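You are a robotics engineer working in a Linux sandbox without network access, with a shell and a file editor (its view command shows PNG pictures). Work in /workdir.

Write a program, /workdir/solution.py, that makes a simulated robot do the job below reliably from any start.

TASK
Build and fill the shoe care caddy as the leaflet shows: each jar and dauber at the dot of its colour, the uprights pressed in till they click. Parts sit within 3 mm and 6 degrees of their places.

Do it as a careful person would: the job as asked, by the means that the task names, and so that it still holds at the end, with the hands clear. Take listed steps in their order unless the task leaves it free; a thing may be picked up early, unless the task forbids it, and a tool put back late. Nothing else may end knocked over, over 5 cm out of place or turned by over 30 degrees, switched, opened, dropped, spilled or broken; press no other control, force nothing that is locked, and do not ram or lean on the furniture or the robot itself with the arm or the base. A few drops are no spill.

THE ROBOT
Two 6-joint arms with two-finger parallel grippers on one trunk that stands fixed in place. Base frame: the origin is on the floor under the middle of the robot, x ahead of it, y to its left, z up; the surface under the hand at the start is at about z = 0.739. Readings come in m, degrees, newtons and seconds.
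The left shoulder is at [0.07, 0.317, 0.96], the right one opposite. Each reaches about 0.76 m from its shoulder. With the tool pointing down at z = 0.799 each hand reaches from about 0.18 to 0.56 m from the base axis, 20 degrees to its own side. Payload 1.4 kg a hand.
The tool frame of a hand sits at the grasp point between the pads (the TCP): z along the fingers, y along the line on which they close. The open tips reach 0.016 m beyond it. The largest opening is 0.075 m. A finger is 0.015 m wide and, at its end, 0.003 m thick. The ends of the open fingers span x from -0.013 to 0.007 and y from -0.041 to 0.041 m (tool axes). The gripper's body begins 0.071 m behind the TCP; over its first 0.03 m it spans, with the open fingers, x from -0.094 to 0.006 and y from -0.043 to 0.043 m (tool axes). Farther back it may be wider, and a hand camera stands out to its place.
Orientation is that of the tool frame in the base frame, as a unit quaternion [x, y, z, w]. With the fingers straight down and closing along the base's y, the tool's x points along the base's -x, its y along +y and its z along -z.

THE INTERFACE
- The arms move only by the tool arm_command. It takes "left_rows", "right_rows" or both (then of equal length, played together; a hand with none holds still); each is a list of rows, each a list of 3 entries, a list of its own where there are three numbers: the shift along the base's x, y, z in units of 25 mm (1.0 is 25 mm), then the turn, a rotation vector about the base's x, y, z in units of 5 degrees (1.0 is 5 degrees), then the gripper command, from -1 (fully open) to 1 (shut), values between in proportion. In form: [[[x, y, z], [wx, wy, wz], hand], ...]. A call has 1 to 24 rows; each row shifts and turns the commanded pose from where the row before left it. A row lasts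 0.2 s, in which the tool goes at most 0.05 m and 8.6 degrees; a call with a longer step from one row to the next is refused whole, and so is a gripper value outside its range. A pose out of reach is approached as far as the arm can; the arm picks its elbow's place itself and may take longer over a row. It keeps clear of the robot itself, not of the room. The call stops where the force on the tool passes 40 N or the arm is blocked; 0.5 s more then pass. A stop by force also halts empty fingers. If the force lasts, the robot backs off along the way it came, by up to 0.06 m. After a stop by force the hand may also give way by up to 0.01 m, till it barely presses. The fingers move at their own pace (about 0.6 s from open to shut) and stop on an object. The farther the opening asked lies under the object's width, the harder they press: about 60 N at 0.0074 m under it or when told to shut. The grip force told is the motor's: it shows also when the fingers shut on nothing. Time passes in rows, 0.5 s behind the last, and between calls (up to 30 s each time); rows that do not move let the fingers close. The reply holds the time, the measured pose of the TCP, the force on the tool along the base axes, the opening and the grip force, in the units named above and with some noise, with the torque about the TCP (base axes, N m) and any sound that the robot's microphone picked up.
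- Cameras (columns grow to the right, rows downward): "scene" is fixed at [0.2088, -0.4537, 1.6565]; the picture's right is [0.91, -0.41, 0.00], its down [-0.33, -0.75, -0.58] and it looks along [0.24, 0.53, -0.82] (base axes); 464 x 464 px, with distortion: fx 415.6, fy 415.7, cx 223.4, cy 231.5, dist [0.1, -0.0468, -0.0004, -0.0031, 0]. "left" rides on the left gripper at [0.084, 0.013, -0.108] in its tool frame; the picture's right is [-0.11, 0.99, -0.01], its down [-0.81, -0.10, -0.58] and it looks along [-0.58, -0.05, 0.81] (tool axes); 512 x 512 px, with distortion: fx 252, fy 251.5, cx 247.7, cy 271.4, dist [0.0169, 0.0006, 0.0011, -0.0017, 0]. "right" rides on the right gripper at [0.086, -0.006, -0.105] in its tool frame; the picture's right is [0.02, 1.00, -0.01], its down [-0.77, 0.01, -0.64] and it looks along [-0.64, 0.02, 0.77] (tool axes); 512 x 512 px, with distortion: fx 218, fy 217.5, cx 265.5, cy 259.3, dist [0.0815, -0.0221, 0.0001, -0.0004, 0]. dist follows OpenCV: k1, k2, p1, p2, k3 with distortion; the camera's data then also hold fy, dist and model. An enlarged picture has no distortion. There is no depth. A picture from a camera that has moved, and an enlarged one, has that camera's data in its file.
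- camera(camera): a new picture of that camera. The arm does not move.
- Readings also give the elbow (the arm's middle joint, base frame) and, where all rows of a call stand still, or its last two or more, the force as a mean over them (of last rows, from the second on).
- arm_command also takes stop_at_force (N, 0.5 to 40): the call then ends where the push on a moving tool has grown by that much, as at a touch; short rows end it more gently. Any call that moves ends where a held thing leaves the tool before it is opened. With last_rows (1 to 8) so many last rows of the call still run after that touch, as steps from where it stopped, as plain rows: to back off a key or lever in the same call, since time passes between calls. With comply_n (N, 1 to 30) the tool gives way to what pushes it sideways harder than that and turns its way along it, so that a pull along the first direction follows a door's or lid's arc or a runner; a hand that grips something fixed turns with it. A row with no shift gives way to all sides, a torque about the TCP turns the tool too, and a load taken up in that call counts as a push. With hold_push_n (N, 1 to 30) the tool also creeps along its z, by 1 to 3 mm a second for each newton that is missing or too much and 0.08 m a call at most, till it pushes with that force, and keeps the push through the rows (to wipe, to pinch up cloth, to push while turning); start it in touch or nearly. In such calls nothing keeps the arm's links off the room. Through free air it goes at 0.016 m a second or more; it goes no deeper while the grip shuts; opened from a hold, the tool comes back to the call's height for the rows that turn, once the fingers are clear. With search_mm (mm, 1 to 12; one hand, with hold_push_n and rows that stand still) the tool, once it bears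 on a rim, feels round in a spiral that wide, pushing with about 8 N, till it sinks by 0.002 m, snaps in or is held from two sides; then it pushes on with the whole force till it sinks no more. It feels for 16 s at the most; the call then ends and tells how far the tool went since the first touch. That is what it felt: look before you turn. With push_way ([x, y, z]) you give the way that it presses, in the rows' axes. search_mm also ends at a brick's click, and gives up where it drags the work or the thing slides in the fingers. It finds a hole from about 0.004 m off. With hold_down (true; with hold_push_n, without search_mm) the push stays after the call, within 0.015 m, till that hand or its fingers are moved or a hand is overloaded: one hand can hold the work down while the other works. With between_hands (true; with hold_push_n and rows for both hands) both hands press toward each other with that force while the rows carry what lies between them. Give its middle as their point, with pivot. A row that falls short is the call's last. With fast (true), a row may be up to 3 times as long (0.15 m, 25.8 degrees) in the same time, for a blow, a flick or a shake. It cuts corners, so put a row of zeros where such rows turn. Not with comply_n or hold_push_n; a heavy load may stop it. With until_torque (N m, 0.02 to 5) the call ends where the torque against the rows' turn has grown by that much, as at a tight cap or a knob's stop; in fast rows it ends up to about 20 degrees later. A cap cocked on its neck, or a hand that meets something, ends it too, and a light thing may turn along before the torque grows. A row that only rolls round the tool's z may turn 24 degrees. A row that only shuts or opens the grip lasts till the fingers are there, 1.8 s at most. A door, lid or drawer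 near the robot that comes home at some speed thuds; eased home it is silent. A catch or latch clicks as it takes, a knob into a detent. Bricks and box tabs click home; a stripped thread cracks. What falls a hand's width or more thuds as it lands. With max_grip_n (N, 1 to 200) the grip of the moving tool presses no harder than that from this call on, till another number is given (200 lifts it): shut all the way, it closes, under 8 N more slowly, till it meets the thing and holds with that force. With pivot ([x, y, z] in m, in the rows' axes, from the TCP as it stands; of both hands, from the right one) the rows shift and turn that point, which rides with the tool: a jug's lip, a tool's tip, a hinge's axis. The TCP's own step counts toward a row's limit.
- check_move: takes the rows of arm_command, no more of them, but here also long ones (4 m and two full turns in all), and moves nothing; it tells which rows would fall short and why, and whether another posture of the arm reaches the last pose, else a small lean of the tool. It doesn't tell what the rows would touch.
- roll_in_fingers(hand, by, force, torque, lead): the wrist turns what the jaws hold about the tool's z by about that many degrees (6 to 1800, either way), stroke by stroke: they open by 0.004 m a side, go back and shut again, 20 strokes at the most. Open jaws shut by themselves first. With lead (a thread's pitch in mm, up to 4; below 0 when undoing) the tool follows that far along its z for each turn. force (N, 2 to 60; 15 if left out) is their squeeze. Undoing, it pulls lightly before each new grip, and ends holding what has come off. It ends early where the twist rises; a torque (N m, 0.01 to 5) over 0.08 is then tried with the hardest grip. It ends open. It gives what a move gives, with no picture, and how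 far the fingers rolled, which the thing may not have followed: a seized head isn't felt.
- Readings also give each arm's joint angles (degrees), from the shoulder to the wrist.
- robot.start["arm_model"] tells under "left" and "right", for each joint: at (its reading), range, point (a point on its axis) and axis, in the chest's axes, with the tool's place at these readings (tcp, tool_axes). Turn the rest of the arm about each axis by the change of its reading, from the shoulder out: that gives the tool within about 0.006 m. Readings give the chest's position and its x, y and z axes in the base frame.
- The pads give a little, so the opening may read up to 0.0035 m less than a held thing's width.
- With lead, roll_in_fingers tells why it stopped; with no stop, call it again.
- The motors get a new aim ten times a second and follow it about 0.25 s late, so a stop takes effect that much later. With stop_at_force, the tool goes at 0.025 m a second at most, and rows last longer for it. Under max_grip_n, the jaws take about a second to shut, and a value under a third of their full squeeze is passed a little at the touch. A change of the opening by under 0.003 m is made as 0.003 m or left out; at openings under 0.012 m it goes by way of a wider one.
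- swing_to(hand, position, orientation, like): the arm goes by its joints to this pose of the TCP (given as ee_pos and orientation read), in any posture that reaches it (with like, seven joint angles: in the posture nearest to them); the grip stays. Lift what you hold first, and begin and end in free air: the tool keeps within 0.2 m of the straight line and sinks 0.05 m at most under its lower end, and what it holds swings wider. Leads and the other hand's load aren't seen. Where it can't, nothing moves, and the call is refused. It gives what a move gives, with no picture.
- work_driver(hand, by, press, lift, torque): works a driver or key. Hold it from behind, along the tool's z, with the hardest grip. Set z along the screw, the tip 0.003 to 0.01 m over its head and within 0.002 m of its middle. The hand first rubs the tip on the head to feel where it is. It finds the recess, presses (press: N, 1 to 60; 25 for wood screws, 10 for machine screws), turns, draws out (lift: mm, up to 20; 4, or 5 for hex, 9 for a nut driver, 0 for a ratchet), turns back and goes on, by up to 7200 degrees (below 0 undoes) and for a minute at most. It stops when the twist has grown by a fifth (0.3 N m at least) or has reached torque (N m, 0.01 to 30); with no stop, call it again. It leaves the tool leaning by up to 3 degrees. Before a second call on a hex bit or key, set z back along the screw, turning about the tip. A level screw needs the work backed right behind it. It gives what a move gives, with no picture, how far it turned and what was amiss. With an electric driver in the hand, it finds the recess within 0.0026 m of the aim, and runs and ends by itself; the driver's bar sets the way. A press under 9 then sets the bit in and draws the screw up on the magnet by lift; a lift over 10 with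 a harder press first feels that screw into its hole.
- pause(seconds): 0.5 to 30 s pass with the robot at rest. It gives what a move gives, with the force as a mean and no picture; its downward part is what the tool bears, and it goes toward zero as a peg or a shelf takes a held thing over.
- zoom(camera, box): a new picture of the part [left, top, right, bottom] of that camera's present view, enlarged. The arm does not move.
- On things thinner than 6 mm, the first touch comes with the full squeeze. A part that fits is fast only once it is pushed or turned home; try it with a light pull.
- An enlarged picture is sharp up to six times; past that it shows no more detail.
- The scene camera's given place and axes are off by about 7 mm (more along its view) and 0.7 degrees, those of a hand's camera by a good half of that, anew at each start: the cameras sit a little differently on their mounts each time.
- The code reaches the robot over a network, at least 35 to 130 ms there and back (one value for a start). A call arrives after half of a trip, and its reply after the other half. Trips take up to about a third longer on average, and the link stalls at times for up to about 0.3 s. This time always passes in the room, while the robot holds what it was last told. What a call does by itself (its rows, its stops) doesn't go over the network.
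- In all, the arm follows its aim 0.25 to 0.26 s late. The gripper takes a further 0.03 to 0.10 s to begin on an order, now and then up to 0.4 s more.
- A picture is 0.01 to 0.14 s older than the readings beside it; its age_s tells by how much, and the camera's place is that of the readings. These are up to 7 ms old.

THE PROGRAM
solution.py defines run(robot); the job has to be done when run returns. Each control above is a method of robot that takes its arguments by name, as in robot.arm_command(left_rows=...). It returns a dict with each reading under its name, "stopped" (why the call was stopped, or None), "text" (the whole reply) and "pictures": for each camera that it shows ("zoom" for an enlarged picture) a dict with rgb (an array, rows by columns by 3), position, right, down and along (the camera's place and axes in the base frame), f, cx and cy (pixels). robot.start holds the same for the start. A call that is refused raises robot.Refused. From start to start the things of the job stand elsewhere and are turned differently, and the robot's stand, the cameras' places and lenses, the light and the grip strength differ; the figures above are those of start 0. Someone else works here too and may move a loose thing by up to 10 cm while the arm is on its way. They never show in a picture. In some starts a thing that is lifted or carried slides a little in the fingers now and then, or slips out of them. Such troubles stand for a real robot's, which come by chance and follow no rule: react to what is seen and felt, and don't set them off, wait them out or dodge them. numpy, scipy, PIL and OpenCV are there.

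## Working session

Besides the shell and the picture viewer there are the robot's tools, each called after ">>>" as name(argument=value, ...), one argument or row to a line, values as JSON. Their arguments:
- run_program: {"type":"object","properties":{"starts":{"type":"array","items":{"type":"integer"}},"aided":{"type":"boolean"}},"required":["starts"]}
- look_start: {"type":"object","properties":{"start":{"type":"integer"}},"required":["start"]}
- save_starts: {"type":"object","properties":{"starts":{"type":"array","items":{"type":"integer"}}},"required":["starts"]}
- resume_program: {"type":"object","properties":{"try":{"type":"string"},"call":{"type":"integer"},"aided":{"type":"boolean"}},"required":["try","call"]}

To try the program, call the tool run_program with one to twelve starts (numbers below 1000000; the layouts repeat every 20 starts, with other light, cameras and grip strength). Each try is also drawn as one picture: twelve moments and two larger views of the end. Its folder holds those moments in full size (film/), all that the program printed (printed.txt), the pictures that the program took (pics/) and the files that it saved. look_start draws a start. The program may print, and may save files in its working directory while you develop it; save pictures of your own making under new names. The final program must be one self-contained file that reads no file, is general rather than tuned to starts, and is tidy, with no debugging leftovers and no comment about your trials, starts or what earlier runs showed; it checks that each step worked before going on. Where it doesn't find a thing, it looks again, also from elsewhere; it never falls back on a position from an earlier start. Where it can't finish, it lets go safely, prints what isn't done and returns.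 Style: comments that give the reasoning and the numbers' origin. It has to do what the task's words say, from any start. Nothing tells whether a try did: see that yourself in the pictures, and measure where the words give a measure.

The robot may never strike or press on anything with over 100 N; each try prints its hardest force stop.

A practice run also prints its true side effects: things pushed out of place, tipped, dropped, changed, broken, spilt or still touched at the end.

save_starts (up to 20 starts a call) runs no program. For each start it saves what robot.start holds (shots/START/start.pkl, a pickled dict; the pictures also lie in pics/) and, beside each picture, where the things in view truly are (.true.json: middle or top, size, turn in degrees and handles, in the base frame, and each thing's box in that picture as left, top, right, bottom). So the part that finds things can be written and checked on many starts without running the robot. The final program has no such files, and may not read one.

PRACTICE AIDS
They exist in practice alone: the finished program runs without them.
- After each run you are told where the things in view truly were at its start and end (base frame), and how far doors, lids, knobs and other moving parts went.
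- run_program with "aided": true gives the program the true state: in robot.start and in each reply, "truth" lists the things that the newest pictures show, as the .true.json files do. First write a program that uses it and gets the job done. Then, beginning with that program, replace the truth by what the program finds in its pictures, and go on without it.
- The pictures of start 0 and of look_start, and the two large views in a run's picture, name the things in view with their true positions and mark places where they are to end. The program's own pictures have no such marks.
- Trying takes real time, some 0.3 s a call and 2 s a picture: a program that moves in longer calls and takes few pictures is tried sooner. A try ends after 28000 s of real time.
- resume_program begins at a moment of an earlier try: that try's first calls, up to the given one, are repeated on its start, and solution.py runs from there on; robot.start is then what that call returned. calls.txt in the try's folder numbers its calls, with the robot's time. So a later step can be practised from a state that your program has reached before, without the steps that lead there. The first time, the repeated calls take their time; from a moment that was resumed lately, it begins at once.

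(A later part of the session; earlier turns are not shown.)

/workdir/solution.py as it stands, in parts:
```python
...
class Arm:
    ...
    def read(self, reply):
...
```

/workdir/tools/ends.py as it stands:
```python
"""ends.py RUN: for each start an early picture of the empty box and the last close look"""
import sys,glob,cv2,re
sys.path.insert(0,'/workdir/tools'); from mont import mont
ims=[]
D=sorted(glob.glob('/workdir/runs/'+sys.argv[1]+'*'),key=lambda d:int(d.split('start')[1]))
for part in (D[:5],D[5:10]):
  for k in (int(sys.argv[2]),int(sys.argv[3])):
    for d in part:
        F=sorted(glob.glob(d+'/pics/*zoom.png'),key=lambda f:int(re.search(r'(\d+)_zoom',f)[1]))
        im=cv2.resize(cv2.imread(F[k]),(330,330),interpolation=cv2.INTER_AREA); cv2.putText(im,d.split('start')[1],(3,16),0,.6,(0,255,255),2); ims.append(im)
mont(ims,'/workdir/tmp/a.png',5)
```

>>> run_program(
  starts=[134,135,136,138,139,140,144,146,151,153],
)

```text
start 134: the program ran to its end; ended at 1735 s after 1218 calls; force stops 0; side effects: none; picture: runs/052_start134/film.png
truly, at the start (base frame, m): caddy box middle [0.513, -0.052, 0.753], turned -107.0 degrees; long divider middle [0.492, -0.324, 0.754], turned -93.0 degrees; short divider middle [0.413, -0.33, 0.754], turned 177.0 degrees; short divider middle [0.453, -0.331, 0.754], turned 177.0 degrees; shine brush middle [0.521, -0.492, 0.758], turned 1.0 degrees; handle bar middle [0.65, -0.059, 0.743], turned -99.0 degrees; black cream jar middle [0.416, 0.352, 0.758], turned -168.0 degrees; black cream dauber middle [0.421, 0.19, 0.789], turned -112.0 degrees; brown cream jar middle [0.698, 0.314, 0.758], turned -107.0 degrees; brown cream dauber middle [0.471, 0.286, 0.789], turned -28.0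 degrees; red cream jar middle [0.549, 0.352, 0.758], turned 140.0 degrees; red cream dauber middle [0.446, 0.238, 0.789], turned -110.0 degrees; peg middle [0.606, -0.288, 0.748], turned -120.0 degrees; peg middle [0.579, -0.334, 0.748], turned -120.0 degrees; upright middle [0.523, 0.247, 0.814], turned 62.0 degrees; upright middle [0.482, 0.168, 0.814], turned 62.0 degrees
truly, at the end (base frame, m): caddy box middle [0.373, -0.004, 0.753], turned 12.0 degrees; long divider middle [0.375, -0.012, 0.757], turned 12.0 degrees; short divider middle [0.347, -0.047, 0.757], turned 12.0 degrees; short divider middle [0.413, -0.034, 0.757], turned 11.0 degrees; shine brush middle [0.367, 0.02, 0.765], turned 12.0 degrees; handle bar middle [0.374, -0.012, 0.865], turned -168.0 degrees; black cream jar middle [0.314, -0.057, 0.766], turned -7.0 degrees; black cream dauber middle [0.294, 0.048, 0.792], turned -131.0 degrees; brown cream jar middle [0.38, -0.044, 0.766], turned -140.0 degrees; brown cream dauber middle [0.359, 0.061, 0.792], turned -62.0 degrees; red cream jar middle [0.447, -0.03, 0.766], turned 17.0 degrees; red cream dauber middle [0.424, 0.075, 0.792], turned 96.0 degrees; peg middle [0.259, -0.042, 0.877], turned 13.0 degrees; peg middle [0.492, 0.007, 0.877], turned 12.0 degrees; upright middle [0.257, -0.036, 0.817], turned 12.0 degrees; upright middle [0.491, 0.012, 0.817], turned 12.0 degrees
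The caddy is built and filled.

start 135: the program ran to its end; ended at 1834 s after 1247 calls; force stops 0; side effects: none; picture: runs/052_start135/film.png
truly, at the start (base frame, m): caddy box middle [0.305, -0.015, 0.749], turned 75.0 degrees; long divider middle [0.425, -0.281, 0.75], turned -90.0 degrees; short divider middle [0.344, -0.281, 0.75], turned 180.0 degrees; short divider middle [0.384, -0.281, 0.75], turned 180.0 degrees; shine brush middle [0.652, -0.437, 0.754], turned -6.0 degrees; handle bar middle [0.577, -0.087, 0.739], turned -129.0 degrees; black cream jar middle [0.375, 0.354, 0.754], turned -54.0 degrees; black cream dauber middle [0.45, 0.26, 0.786], turned 16.0 degrees; brown cream jar middle [0.653, 0.25, 0.754], turned 174.0 degrees; brown cream dauber middle [0.433, 0.207, 0.786], turned -17.0 degrees; red cream jar middle [0.745, 0.349, 0.754], turned -111.0 degrees; red cream dauber middle [0.467, 0.313, 0.786], turned -61.0 degrees; peg middle [0.573, -0.264, 0.743], turned -73.0 degrees; peg middle [0.586, -0.308, 0.743], turned -73.0 degrees; upright middle [0.527, 0.283, 0.812], turned 72.0 degrees; upright middle [0.499, 0.196, 0.812], turned 72.0 degrees
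truly, at the end (base frame, m): caddy box middle [0.355, -0.007, 0.749], turned 33.0 degrees; long divider middle [0.36, -0.014, 0.753], turned -147.0 degrees; short divider middle [0.347, -0.058, 0.753], turned 33.0 degrees; short divider middle [0.404, -0.021, 0.753], turned 33.0 degrees; shine brush middle [0.342, 0.014, 0.762], turned 32.0 degrees; handle bar middle [0.36, -0.013, 0.864], turned -147.0 degrees; black cream jar middle [0.319, -0.079, 0.762], turned -51.0 degrees; black cream dauber middle [0.26, 0.014, 0.789], turned -151.0 degrees; brown cream jar middle [0.377, -0.043, 0.762], turned 110.0 degrees; brown cream dauber middle [0.318, 0.051, 0.789], turned 150.0 degrees; red cream jar middle [0.435, -0.006, 0.762], turned 146.0 degrees; red cream dauber middle [0.376, 0.088, 0.789], turned -121.0 degrees; peg middle [0.259, -0.084, 0.877], turned 32.0 degrees; peg middle [0.466, 0.047, 0.877], turned 32.0 degrees; upright middle [0.463, 0.053, 0.815], turned 33.0 degrees; upright middle [0.256, -0.08, 0.815], turned 33.0 degrees
Trouble: the left arm was stopped: stopped in row 4 (left hand): the held thing left the tool; the commanded pose is now the measured one.
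Trouble: the left arm was stopped: stopped in row 9 (left hand): the held thing left the tool; the commanded pose is now the measured one.
The caddy is built and filled.

start 136: the program ran to its end; ended at 1806 s after 1316 calls; force stops 0; side effects: none; picture: runs/052_start136/film.png
truly, at the start (base frame, m): caddy box middle [0.447, -0.04, 0.753], turned 170.0 degrees; long divider middle [0.417, -0.296, 0.749], turned -102.0 degrees; short divider middle [0.31, -0.271, 0.754], turned 172.0 degrees; short divider middle [0.351, -0.277, 0.754], turned 172.0 degrees; shine brush middle [0.345, -0.48, 0.757], turned -20.0 degrees; handle bar middle [0.641, 0.014, 0.742], turned 80.0 degrees; black cream jar middle [0.464, 0.345, 0.757], turned -105.0 degrees; black cream dauber middle [0.497, 0.236, 0.79], turned -73.0 degrees; brown cream jar middle [0.682, 0.308, 0.757], turned 111.0 degrees; brown cream dauber middle [0.466, 0.188, 0.79], turned -24.0 degrees; red cream jar middle [0.772, 0.238, 0.757], turned -126.0 degrees; red cream dauber middle [0.434, 0.141, 0.79], turned -13.0 degrees; peg middle [0.691, -0.332, 0.746], turned -118.0 degrees; peg middle [0.667, -0.377, 0.746], turned -118.0 degrees; upright middle [0.548, 0.19, 0.817], turned 56.0 degrees; upright middle [0.496, 0.112, 0.817], turned 56.0 degrees
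truly, at the end (base frame, m): caddy box middle [0.391, -0.025, 0.753], turned 170.0 degrees; long divider middle [0.392, -0.017, 0.757], turned 170.0 degrees; short divider middle [0.363, 0.018, 0.757], turned 169.0 degrees; short divider middle [0.432, 0.006, 0.757], turned 170.0 degrees; shine brush middle [0.386, -0.051, 0.766], turned -10.0 degrees; handle bar middle [0.393, -0.018, 0.87], turned -10.0 degrees; black cream jar middle [0.468, 0.005, 0.766], turned -145.0 degrees; black cream dauber middle [0.447, -0.107, 0.793], turned -84.0 degrees; brown cream jar middle [0.398, 0.016, 0.766], turned 56.0 degrees; brown cream dauber middle [0.379, -0.095, 0.793], turned -169.0 degrees; red cream jar middle [0.33, 0.029, 0.766], turned -178.0 degrees; red cream dauber middle [0.309, -0.082, 0.793], turned 111.0 degrees; peg middle [0.27, 0.012, 0.883], turned 170.0 degrees; peg middle [0.517, -0.033, 0.883], turned 170.0 degrees; upright middle [0.516, -0.039, 0.82], turned -10.0 degrees; upright middle [0.269, 0.005, 0.82], turned -11.0 degrees
The caddy is built and filled.

start 138: the program ran to its end; ended at 1817 s after 1320 calls; force stops 0; side effects: none; picture: runs/052_start138/film.png
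truly, at the start (base frame, m): caddy box middle [0.375, 0.054, 0.749], turned 106.0 degrees; long divider middle [0.56, -0.173, 0.75], turned -78.0 degrees; short divider middle [0.48, -0.189, 0.75], turned -168.0 degrees; short divider middle [0.52, -0.181, 0.75], turned 11.0 degrees; shine brush middle [0.523, -0.368, 0.753], turned -8.0 degrees; handle bar middle [0.545, 0.151, 0.739], turned 94.0 degrees; black cream jar middle [0.686, 0.425, 0.753], turned 14.0 degrees; black cream dauber middle [0.334, 0.309, 0.785], turned 179.0 degrees; brown cream jar middle [0.418, 0.494, 0.753], turned -17.0 degrees; brown cream dauber middle [0.348, 0.255, 0.785], turned 128.0 degrees; red cream jar middle [0.516, 0.484, 0.753], turned -33.0 degrees; red cream dauber middle [0.319, 0.363, 0.785], turned 6.0 degrees; peg middle [0.663, -0.115, 0.742], turned -92.0 degrees; peg middle [0.661, -0.165, 0.742], turned -92.0 degrees; upright middle [0.386, 0.37, 0.812], turned 105.0 degrees; upright middle [0.41, 0.282, 0.812], turned 105.0 degrees
truly, at the end (base frame, m): caddy box middle [0.337, 0.039, 0.749], turned 8.0 degrees; long divider middle [0.339, 0.031, 0.753], turned 8.0 degrees; short divider middle [0.309, -0.003, 0.753], turned 8.0 degrees; short divider middle [0.377, 0.006, 0.753], turned 8.0 degrees; shine brush middle [0.333, 0.063, 0.761], turned 8.0 degrees; handle bar middle [0.339, 0.031, 0.864], turned -172.0 degrees; black cream jar middle [0.275, -0.01, 0.761], turned -128.0 degrees; black cream dauber middle [0.261, 0.098, 0.788], turned -158.0 degrees; brown cream jar middle [0.343, -0.002, 0.761], turned -160.0 degrees; brown cream dauber middle [0.328, 0.108, 0.788], turned -74.0 degrees; red cream jar middle [0.41, 0.007, 0.761], turned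 20.0 degrees; red cream dauber middle [0.396, 0.117, 0.788], turned -46.0 degrees; peg middle [0.461, 0.041, 0.876], turned 5.0 degrees; upright middle [0.46, 0.048, 0.815], turned 8.0 degrees; upright middle [0.217, 0.014, 0.815], turned 8.0 degrees; dauber holder middle [0.374, 0.319, 0.743], turned -75.0 degrees
Trouble: the peg does not sit in its place.
The caddy is built and filled.

start 139: the program ran to its end; ended at 1756 s after 1240 calls; force stops 0; side effects: none; picture: runs/052_start139/film.png
truly, at the start (base frame, m): caddy box middle [0.38, 0.238, 0.76], turned 9.0 degrees; long divider middle [0.396, -0.048, 0.761], turned -80.0 degrees; short divider middle [0.314, -0.062, 0.761], turned -170.0 degrees; short divider middle [0.355, -0.055, 0.761], turned -171.0 degrees; shine brush middle [0.363, -0.229, 0.764], turned 22.0 degrees; handle bar middle [0.599, 0.386, 0.749], turned -87.0 degrees; black cream jar middle [0.433, 0.633, 0.764], turned 27.0 degrees; black cream dauber middle [0.355, 0.48, 0.797], turned 70.0 degrees; brown cream jar middle [0.522, 0.597, 0.764], turned -11.0 degrees; brown cream dauber middle [0.339, 0.535, 0.797], turned 44.0 degrees; red cream jar middle [0.264, 0.601, 0.764], turned -80.0 degrees; red cream dauber middle [0.371, 0.425, 0.797], turned -60.0 degrees; peg middle [0.516, 0.077, 0.753], turned -86.0 degrees; peg middle [0.52, 0.029, 0.753], turned -86.0 degrees; upright middle [0.407, 0.544, 0.824], turned 106.0 degrees; upright middle [0.433, 0.453, 0.824], turned 106.0 degrees
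truly, at the end (base frame, m): caddy box middle [0.378, 0.262, 0.76], turned -36.0 degrees; long divider middle [0.373, 0.255, 0.764], turned -35.0 degrees; short divider middle [0.327, 0.25, 0.764], turned -35.0 degrees; short divider middle [0.384, 0.21, 0.764], turned -35.0 degrees; shine brush middle [0.395, 0.282, 0.773], turned -36.0 degrees; handle bar middle [0.374, 0.255, 0.878], turned -36.0 degrees; black cream jar middle [0.296, 0.268, 0.773], turned -9.0 degrees; black cream dauber middle [0.362, 0.36, 0.8], turned -55.0 degrees; brown cream jar middle [0.354, 0.226, 0.773], turned -92.0 degrees; brown cream dauber middle [0.419, 0.319, 0.8], turned -172.0 degrees; red cream jar middle [0.41, 0.186, 0.773], turned -160.0 degrees; red cream dauber middle [0.477, 0.278, 0.8], turned 85.0 degrees; peg middle [0.267, 0.322, 0.891], turned -35.0 degrees; peg middle [0.473, 0.177, 0.891], turned -38.0 degrees; upright middle [0.476, 0.181, 0.827], turned 145.0 degrees; upright middle [0.271, 0.328, 0.827], turned 144.0 degrees
Trouble: the brush is not where it was.
The caddy is built and filled.

start 140: the program ran to its end; ended at 1795 s after 1205 calls; force stops 0; side effects: none; picture: runs/052_start140/film.png
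truly, at the start (base frame, m): caddy box middle [0.378, 0.208, 0.758], turned -174.0 degrees; long divider middle [0.431, -0.074, 0.759], turned -118.0 degrees; short divider middle [0.348, -0.05, 0.759], turned 152.0 degrees; short divider middle [0.385, -0.069, 0.759], turned 152.0 degrees; shine brush middle [0.682, -0.233, 0.763], turned -178.0 degrees; handle bar middle [0.641, 0.178, 0.747], turned -98.0 degrees; black cream jar middle [0.569, 0.565, 0.763], turned 86.0 degrees; black cream dauber middle [0.406, 0.426, 0.796], turned -102.0 degrees; brown cream jar middle [0.615, 0.459, 0.763], turned -103.0 degrees; brown cream dauber middle [0.407, 0.484, 0.796], turned -92.0 degrees; red cream jar middle [0.282, 0.511, 0.763], turned -123.0 degrees; red cream dauber middle [0.405, 0.368, 0.796], turned 56.0 degrees; peg middle [0.55, 0.019, 0.752], turned -63.0 degrees; peg middle [0.572, -0.024, 0.752], turned -63.0 degrees; upright middle [0.476, 0.472, 0.824], turned -89.0 degrees; upright middle [0.474, 0.377, 0.824], turned -90.0 degrees
truly, at the end (base frame, m): caddy box middle [0.378, 0.208, 0.758], turned -174.0 degrees; long divider middle [0.377, 0.216, 0.762], turned -174.0 degrees; short divider middle [0.409, 0.251, 0.762], turned -174.0 degrees; short divider middle [0.338, 0.243, 0.762], turned -174.0 degrees; shine brush middle [0.38, 0.181, 0.771], turned -174.0 degrees; handle bar middle [0.376, 0.216, 0.878], turned 6.0 degrees; black cream jar middle [0.445, 0.26, 0.771], turned 68.0 degrees; black cream dauber middle [0.456, 0.144, 0.799], turned 129.0 degrees; brown cream jar middle [0.372, 0.252, 0.771], turned -112.0 degrees; brown cream dauber middle [0.385, 0.136, 0.799], turned 34.0 degrees; red cream jar middle [0.302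, 0.244, 0.771], turned 137.0 degrees; red cream dauber middle [0.314, 0.13, 0.799], turned -163.0 degrees; peg middle [0.503, 0.237, 0.891], turned -172.0 degrees; peg middle [0.248, 0.21, 0.891], turned -171.0 degrees; upright middle [0.504, 0.23, 0.827], turned -174.0 degrees; upright middle [0.249, 0.203, 0.827], turned -174.0 degrees
Trouble: the brush is not where it was.
Trouble: the left arm was stopped: stopped in row 5 (left hand): the held thing left the tool; the commanded pose is now the measured one.
The caddy is built and filled.

start 144: the program ran to its end; ended at 1988 s after 1324 calls; force stops 0; side effects: none; picture: runs/052_start144/film.png
truly, at the start (base frame, m): caddy box middle [0.462, -0.029, 0.754], turned 89.0 degrees; long divider middle [0.469, -0.313, 0.755], turned -90.0 degrees; short divider middle [0.384, -0.313, 0.755], turned -180.0 degrees; short divider middle [0.426, -0.313, 0.755], turned 179.0 degrees; shine brush middle [0.525, -0.475, 0.759], turned 171.0 degrees; handle bar middle [0.699, 0.125, 0.744], turned 88.0 degrees; black cream jar middle [0.413, 0.395, 0.759], turned 107.0 degrees; black cream dauber middle [0.486, 0.175, 0.793], turned -103.0 degrees; brown cream jar middle [0.628, 0.36, 0.759], turned 34.0 degrees; brown cream dauber middle [0.493, 0.292, 0.793], turned 17.0 degrees; red cream jar middle [0.724, 0.326, 0.759], turned -93.0 degrees; red cream dauber middle [0.49, 0.233, 0.793], turned -170.0 degrees; peg middle [0.641, -0.196, 0.747], turned -91.0 degrees; peg middle [0.64, -0.246, 0.747], turned -91.0 degrees; upright middle [0.562, 0.277, 0.82], turned 86.0 degrees; upright middle [0.556, 0.181, 0.82], turned 86.0 degrees
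truly, at the end (base frame, m): caddy box middle [0.401, -0.03, 0.754], turned 24.0 degrees; long divider middle [0.405, -0.038, 0.758], turned 25.0 degrees; short divider middle [0.385, -0.081, 0.758], turned 24.0 degrees; short divider middle [0.45, -0.051, 0.758], turned 24.0 degrees; shine brush middle [0.39, -0.005, 0.768], turned -155.0 degrees; handle bar middle [0.405, -0.038, 0.875], turned 24.0 degrees; black cream jar middle [0.353, -0.1, 0.768], turned -19.0 degrees; black cream dauber middle [0.306, 0.006, 0.796], turned -124.0 degrees; brown cream jar middle [0.42, -0.071, 0.768], turned 13.0 degrees; brown cream dauber middle [0.372, 0.036, 0.796], turned -34.0 degrees; red cream jar middle [0.485, -0.04, 0.768], turned -116.0 degrees; red cream dauber middle [0.437, 0.066, 0.796], turned -87.0 degrees; peg middle [0.29, -0.098, 0.888], turned 23.0 degrees; peg middle [0.526, 0.008, 0.888], turned 23.0 degrees; upright middle [0.522, 0.016, 0.824], turned 24.0 degrees; upright middle [0.287, -0.091, 0.824], turned 25.0 degrees
Trouble: the right arm was stopped: stopped in row 5 (right hand): the held thing left the tool; the commanded pose is now the measured one.
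The caddy is built and filled.

start 146: the program ran to its end; ended at 1691 s after 1203 calls; force stops 0; side effects: none; picture: runs/052_start146/film.png
truly, at the start (base frame, m): caddy box middle [0.396, -0.03, 0.754], turned 5.0 degrees; long divider middle [0.449, -0.309, 0.755], turned -89.0 degrees; short divider middle [0.364, -0.311, 0.755], turned -179.0 degrees; short divider middle [0.406, -0.31, 0.755], turned -179.0 degrees; shine brush middle [0.291, -0.418, 0.759], turned -175.0 degrees; handle bar middle [0.655, 0.125, 0.743], turned -107.0 degrees; black cream jar middle [0.551, 0.402, 0.759], turned -56.0 degrees; black cream dauber middle [0.44, 0.217, 0.792], turned -101.0 degrees; brown cream jar middle [0.42, 0.404, 0.759], turned 45.0 degrees; brown cream dauber middle [0.477, 0.33, 0.792], turned 144.0 degrees; red cream jar middle [0.664, 0.343, 0.759], turned -175.0 degrees; red cream dauber middle [0.458, 0.274, 0.792], turned 125.0 degrees; peg middle [0.528, -0.249, 0.747], turned -87.0 degrees; peg middle [0.53, -0.295, 0.747], turned -87.0 degrees; upright middle [0.539, 0.298, 0.82], turned 72.0 degrees; upright middle [0.509, 0.206, 0.82], turned 72.0 degrees
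truly, at the end (base frame, m): caddy box middle [0.396, -0.03, 0.754], turned 5.0 degrees; long divider middle [0.397, -0.039, 0.758], turned 5.0 degrees; short divider middle [0.363, -0.073, 0.758], turned 5.0 degrees; short divider middle [0.436, -0.067, 0.758], turned 4.0 degrees; shine brush middle [0.392, -0.005, 0.767], turned -175.0 degrees; handle bar middle [0.397, -0.038, 0.875], turned -175.0 degrees; black cream jar middle [0.327, -0.081, 0.767], turned -98.0 degrees; black cream dauber middle [0.318, 0.036, 0.796], turned 68.0 degrees; brown cream jar middle [0.399, -0.074, 0.767], turned -86.0 degrees; brown cream dauber middle [0.39, 0.043, 0.796], turned 88.0 degrees; red cream jar middle [0.471, -0.069, 0.767], turned 160.0 degrees; red cream dauber middle [0.462, 0.048, 0.796], turned 10.0 degrees; peg middle [0.268, -0.055, 0.889], turned 5.0 degrees; peg middle [0.527, -0.036, 0.889], turned 3.0 degrees; upright middle [0.267, -0.049, 0.824], turned 5.0 degrees; upright middle [0.526, -0.028, 0.824], turned 5.0 degrees
Trouble: the black jar is not where it was.
The caddy is built and filled.

start 151: the program ran to its end; ended at 1628 s after 1206 calls; force stops 0; side effects: none; picture: runs/052_start151/film.png
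truly, at the start (base frame, m): caddy box middle [0.415, 0.005, 0.755], turned -122.0 degrees; long divider middle [0.525, -0.354, 0.756], turned -113.0 degrees; short divider middle [0.456, -0.314, 0.756], turned 157.0 degrees; short divider middle [0.492, -0.33, 0.756], turned 157.0 degrees; shine brush middle [0.318, -0.387, 0.759], turned -78.0 degrees; handle bar middle [0.661, 0.064, 0.745], turned -97.0 degrees; black cream jar middle [0.42, 0.396, 0.759], turned -175.0 degrees; black cream dauber middle [0.499, 0.309, 0.79], turned -74.0 degrees; brown cream jar middle [0.705, 0.373, 0.759], turned 134.0 degrees; brown cream dauber middle [0.503, 0.2, 0.79], turned 165.0 degrees; red cream jar middle [0.712, 0.248, 0.759], turned -95.0 degrees; red cream dauber middle [0.501, 0.254, 0.79], turned -13.0 degrees; peg middle [0.619, -0.27, 0.749], turned -72.0 degrees; peg middle [0.635, -0.321, 0.749], turned -72.0 degrees; upright middle [0.564, 0.302, 0.816], turned -90.0 degrees; upright middle [0.567, 0.212, 0.816], turned 92.0 degrees
truly, at the end (base frame, m): caddy box middle [0.415, 0.005, 0.755], turned -123.0 degrees; long divider middle [0.408, 0.009, 0.759], turned -123.0 degrees; short divider middle [0.401, 0.054, 0.759], turned -123.0 degrees; short divider middle [0.365, -0.003, 0.759], turned -123.0 degrees; shine brush middle [0.435, -0.007, 0.767], turned 58.0 degrees; handle bar middle [0.408, 0.009, 0.867], turned -123.0 degrees; black cream jar middle [0.418, 0.083, 0.767], turned 116.0 degrees; black cream dauber middle [0.508, 0.025, 0.793], turned 44.0 degrees; brown cream jar middle [0.38, 0.027, 0.767], turned 146.0 degrees; brown cream dauber middle [0.472, -0.031, 0.793], turned 118.0 degrees; red cream jar middle [0.343, -0.03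, 0.767], turned -172.0 degrees; red cream dauber middle [0.435, -0.087, 0.793], turned -19.0 degrees; peg middle [0.466, 0.114, 0.879], turned -119.0 degrees; peg middle [0.338, -0.089, 0.88], turned -123.0 degrees; upright middle [0.344, -0.092, 0.819], turned -122.0 degrees; upright middle [0.473, 0.111, 0.819], turned 57.0 degrees
Trouble: the black jar is not where it was.
The caddy is built and filled.

start 153: the program ran to its end; ended at 1520 s after 1045 calls; force stops 0; side effects: none; picture: runs/052_start153/film.png
truly, at the start (base frame, m): caddy box middle [0.465, -0.01, 0.75], turned -142.0 degrees; long divider middle [0.541, -0.221, 0.751], turned -94.0 degrees; short divider middle [0.466, -0.216, 0.751], turned 176.0 degrees; short divider middle [0.504, -0.219, 0.751], turned 176.0 degrees; shine brush middle [0.389, -0.342, 0.754], turned -140.0 degrees; handle bar middle [0.685, 0.062, 0.741], turned 100.0 degrees; black cream jar middle [0.471, 0.414, 0.754], turned 107.0 degrees; black cream dauber middle [0.504, 0.19, 0.784], turned -98.0 degrees; brown cream jar middle [0.29, 0.316, 0.754], turned -19.0 degrees; brown cream dauber middle [0.485, 0.238, 0.784], turned -97.0 degrees; red cream jar middle [0.647, 0.252, 0.754], turned -79.0 degrees; red cream dauber middle [0.467, 0.286, 0.784], turned -133.0 degrees; peg middle [0.637, -0.226, 0.745], turned -130.0 degrees; peg middle [0.604, -0.264, 0.745], turned -130.0 degrees; upright middle [0.527, 0.299, 0.808], turned 111.0 degrees; upright middle [0.557, 0.22, 0.808], turned 111.0 degrees
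truly, at the end (base frame, m): caddy box middle [0.337, 0.035, 0.75], turned -87.0 degrees; long divider middle [0.33, 0.034, 0.754], turned -87.0 degrees; short divider middle [0.301, 0.064, 0.754], turned -87.0 degrees; short divider middle [0.304, 0.001, 0.754], turned -87.0 degrees; shine brush middle [0.36, 0.035, 0.762], turned -87.0 degrees; handle bar middle [0.33, 0.034, 0.856], turned 93.0 degrees; black cream jar middle [0.296, 0.095, 0.762], turned 66.0 degrees; black cream dauber middle [0.397, 0.101, 0.787], turned -108.0 degrees; brown cream jar middle [0.299, 0.032, 0.762], turned -16.0 degrees; brown cream dauber middle [0.401, 0.038, 0.787], turned -123.0 degrees; red cream jar middle [0.302, -0.031, 0.762], turned -165.0 degrees; red cream dauber middle [0.404, -0.025, 0.787], turned -174.0 degrees; peg middle [0.316, 0.147, 0.868], turned -89.0 degrees; peg middle [0.33, -0.079, 0.868], turned -87.0 degrees; upright middle [0.336, -0.079, 0.811], turned 94.0 degrees; upright middle [0.323, 0.147, 0.811], turned 94.0 degrees
The caddy is built and filled.
```

```bash
cd /workdir && cat > tmp/r052.txt <<'E'
134:373 -4 753 12;375 -12 757 12;347 -47 757 12;413 -34 757 11;367 20 765 12;374 -12 865 -168;314 -57 766 0;294 48 792 0;380 -44 766 0;359 61 792 0;447 -30 766 0;424 75 792 0;259 -42 877 13;492 7 877 12;257 -36 817 12;491 12 817 12
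135:355 -7 749 33;360 -14 753 -147;347 -58 753 33;404 -21 753 33;342 14 762 32;360 -13 864 -147;319 -79 762 0;260 14 789 0;377 -43 762 0;318 51 789 0;435 -6 762 0;376 88 789 0;259 -84 877 32;466 47 877 32;463 53 815 33;256 -80 815 33
136:391 -25 753 170;392 -17 757 170;363 18 757 169;432 6 757 170;386 -51 766 -10;393 -18 870 -10;468 5 766 0;447 -107 793 0;398 16 766 0;379 -95 793 0;330 29 766 0;309 -82 793 0;270 12 883 170;517 -33 883 170;516 -39 820 -10;269 5 820 -11
138(one peg twice):337 39 749 8;339 31 753 8;309 -3 753 8;377 6 753 8;333 63 761 8;339 31 864 -172;275 -10 761 0;261 98 788 0;343 -2 761 0;328 108 788 0;410 7 761 0;396 117 788 0;461 41 876 5;461 41 876 5;460 48 815 8;217 14 815 8
139:378 262 760 -36;373 255 764 -35;327 250 764 -35;384 210 764 -35;395 282 773 -36;374 255 878 -36;296 268 773 0;362 360 800 0;354 226 773 0;419 319 800 0;410 186 773 0;477 278 800 0;267 322 891 -35;473 177 891 -38;476 181 827 145;271 328 827 144
140:378 208 758 -174;377 216 762 -174;409 251 762 -174;338 243 762 -174;380 181 771 -174;376 216 878 6;445 260 771 0;456 144 799 0;372 252 771 0;385 136 799 0;302 244 771 0;314 130 799 0;503 237 891 -172;248 210 891 -171;504 230 827 -174;249 203 827 -174
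144:401 -30 754 24;405 -38 758 25;385 -81 758 24;450 -51 758 24;390 -5 768 -155;405 -38 875 24;353 -100 768 0;306 6 796 0;420 -71 768 0;372 36 796 0;485 -40 768 0;437 66 796 0;290 -98 888 23;526 8 888 23;522 16 824 24;287 -91 824 25
146:396 -30 754 5;397 -39 758 5;363 -73 758 5;436 -67 758 4;392 -5 767 -175;397 -38 875 -175;327 -81 767 0;318 36 796 0;399 -74 767 0;390 43 796 0;471 -69 767 0;462 48 796 0;268 -55 889 5;527 -36 889 3;267 -49 824 5;526 -28 824 5
151:415 5 755 -123;408 9 759 -123;401 54 759 -123;365 -3 759 -123;435 -7 767 58;408 9 867 -123;418 83 767 0;508 25 793 0;380 27 767 0;472 -31 793 0;343 -30 767 0;435 -87 793 0;466 114 879 -119;338 -89 880 -123;344 -92 819 -122;473 111 819 57
153:337 35 750 -87;330 34 754 -87;301 64 754 -87;304 1 754 -87;360 35 762 -87;330 34 856 93;296 95 762 0;397 101 787 0;299 32 762 0;401 38 787 0;302 -31 762 0;404 -25 787 0;316 147 868 -89;330 -79 868 -87;336 -79 811 94;323 147 811 94
E
python tools/rscore.py tmp/r052.txt; tools/Z 052_start138 1040 1320; python tools/ends.py 052 1 -1; python -c "
import cv2; a=cv2.imread('tmp/a.png'); cv2.imwrite('tmp/b.png',cv2.resize(a,None,fx=.7,fy=.7,interpolation=cv2.INTER_AREA))"
```

```text
134 s 0.987 worst peg 1.8 (raw 2.5) mean 0.8 yaw 1 jars kbr daubers kbr upright dz [-0.5 -0.5]
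135 s 1.017 worst peg 2.3 (raw 2.7) mean 0.8 yaw 1 jars kbr daubers kbr upright dz [-0.4 -0.4]
136 s 1.036 worst jar 1.3 (raw 1.4) mean 0.7 yaw 1 jars kbr daubers kbr upright dz [-0.2 -0.2]
138(one peg twice) s 1.014 worst jar 1.7 (raw 1.9) mean 0.8 yaw 3 jars kbr daubers kbr upright dz [0.1 0.1]
139 s 1.041 worst brush 2.0 (raw 2.5) mean 0.8 yaw 2 jars kbr daubers kbr upright dz [-0.4 -0.4]
140 s 1.058 worst jar 1.7 (raw 1.7) mean 0.7 yaw 3 jars kbr daubers kbr upright dz [0.2 0.2]
144 s 1.067 worst peg 1.8 (raw 1.6) mean 0.7 yaw 1 jars kbr daubers kbr upright dz [0.2 0.2]
146 s 1.074 worst brush 2.3 (raw 2.3) mean 0.8 yaw 2 jars kbr daubers kbr upright dz [0. 0.]
151 s 0.993 worst jar 1.8 (raw 2.7) mean 1.0 yaw 4 jars kbr daubers kbr upright dz [-0.3 -0.3]
153 s 0.935 worst peg 1.3 (raw 1.4) mean 0.5 yaw 2 jars kbr daubers kbr upright dz [-0.3 -0.3]
1102'.1105'.1108'.1111'.1114'.1117'.1120'.1123'.1126'.1129'...1135'...1140....................1161'...1166'...1171'.1174'.1177'.1180'.1183'.1186'.1189'.1192'.1195'...1200'....1207'..1211'..1215'.1218'..1222'.1225'.1228'.1231'....1237..............1253'..1257'.......1266'.1269'.1272'.1275'.1278'.1281'.1284'.1287'.1290'.1293'...1298'..1302..............1317'....1323'.1326'.1329'.1332'.1335'.1338'.1341'.1344'.1348'.1351'.1354'...1359'....1365'...1370'....1376'..1380'..
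```

View /workdir/tmp/b.png

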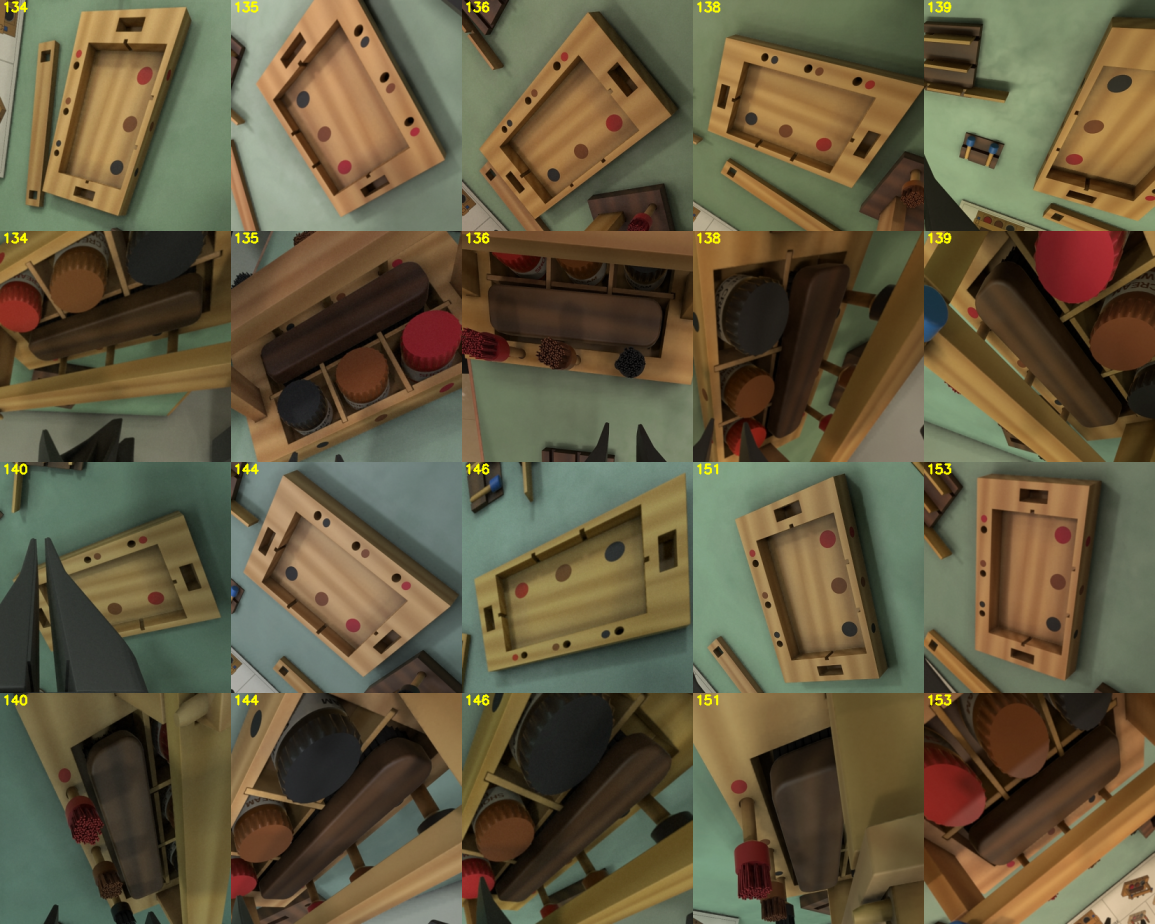

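```bash
cd /workdir && tools/P 052_start138 0.55 4 1200 1201 1298 1299; cp tmp/a.png tmp/b.png; tools/P 051_start132 0.55 4 749 789 795 851; python -c "
import cv2,numpy as np
cv2.imwrite('tmp/a.png',np.vstack([cv2.imread('tmp/b.png'),cv2.imread('tmp/a.png')]))"; for s in 135 140 144; do tools/Z 052_start$s 200 1400 | python -c "
import re,sys
t=sys.stdin.read()
print($s,[(m[1],m[3][:40]) for m in re.finditer(r'(\d+)\.{9,}((?:\d+\'\.{1,2}){2,}?\d+\'\.\.(?:\d+\'\.{1,3}){2,5})(\d+\.{1,3}\d+\..{30})',t)])"; done; md5sum solution.py tmp/solution_051.py runs/052_start153/solution.py
```

```text
135 [('525', "569.572..575..................594'..59")]
140 [('533', "579.581...585...............602'..606'")]
144 [('1114', "1164.1166..1169..................1188'..")]
672d2cf8a1c9f05bef07310e5f7fe9d1  solution.py
672d2cf8a1c9f05bef07310e5f7fe9d1  tmp/solution_051.py
672d2cf8a1c9f05bef07310e5f7fe9d1  runs/052_start153/solution.py
```

View /workdir/tmp/a.png

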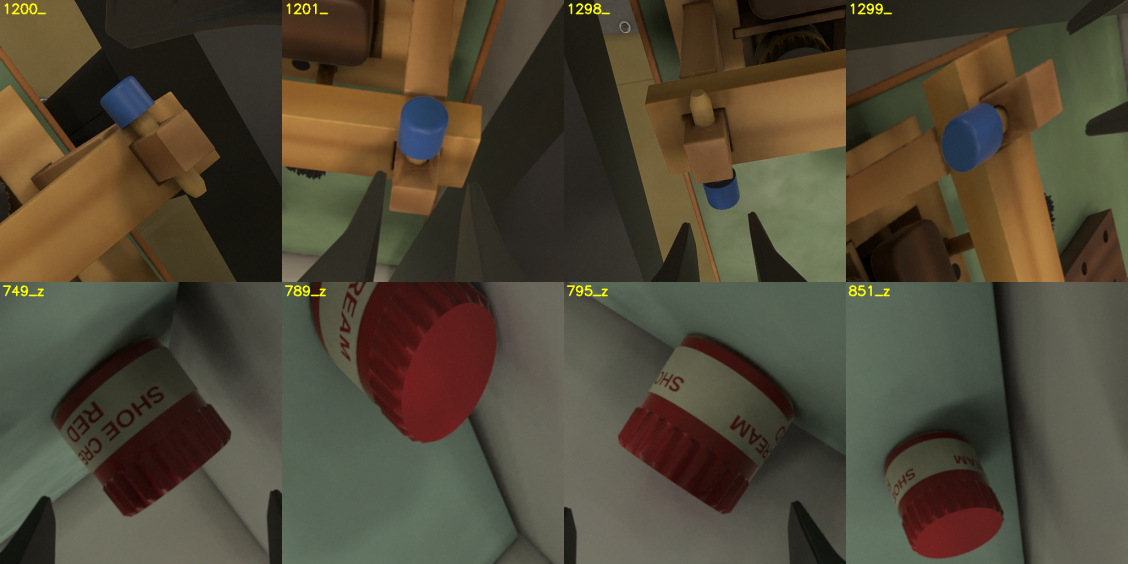

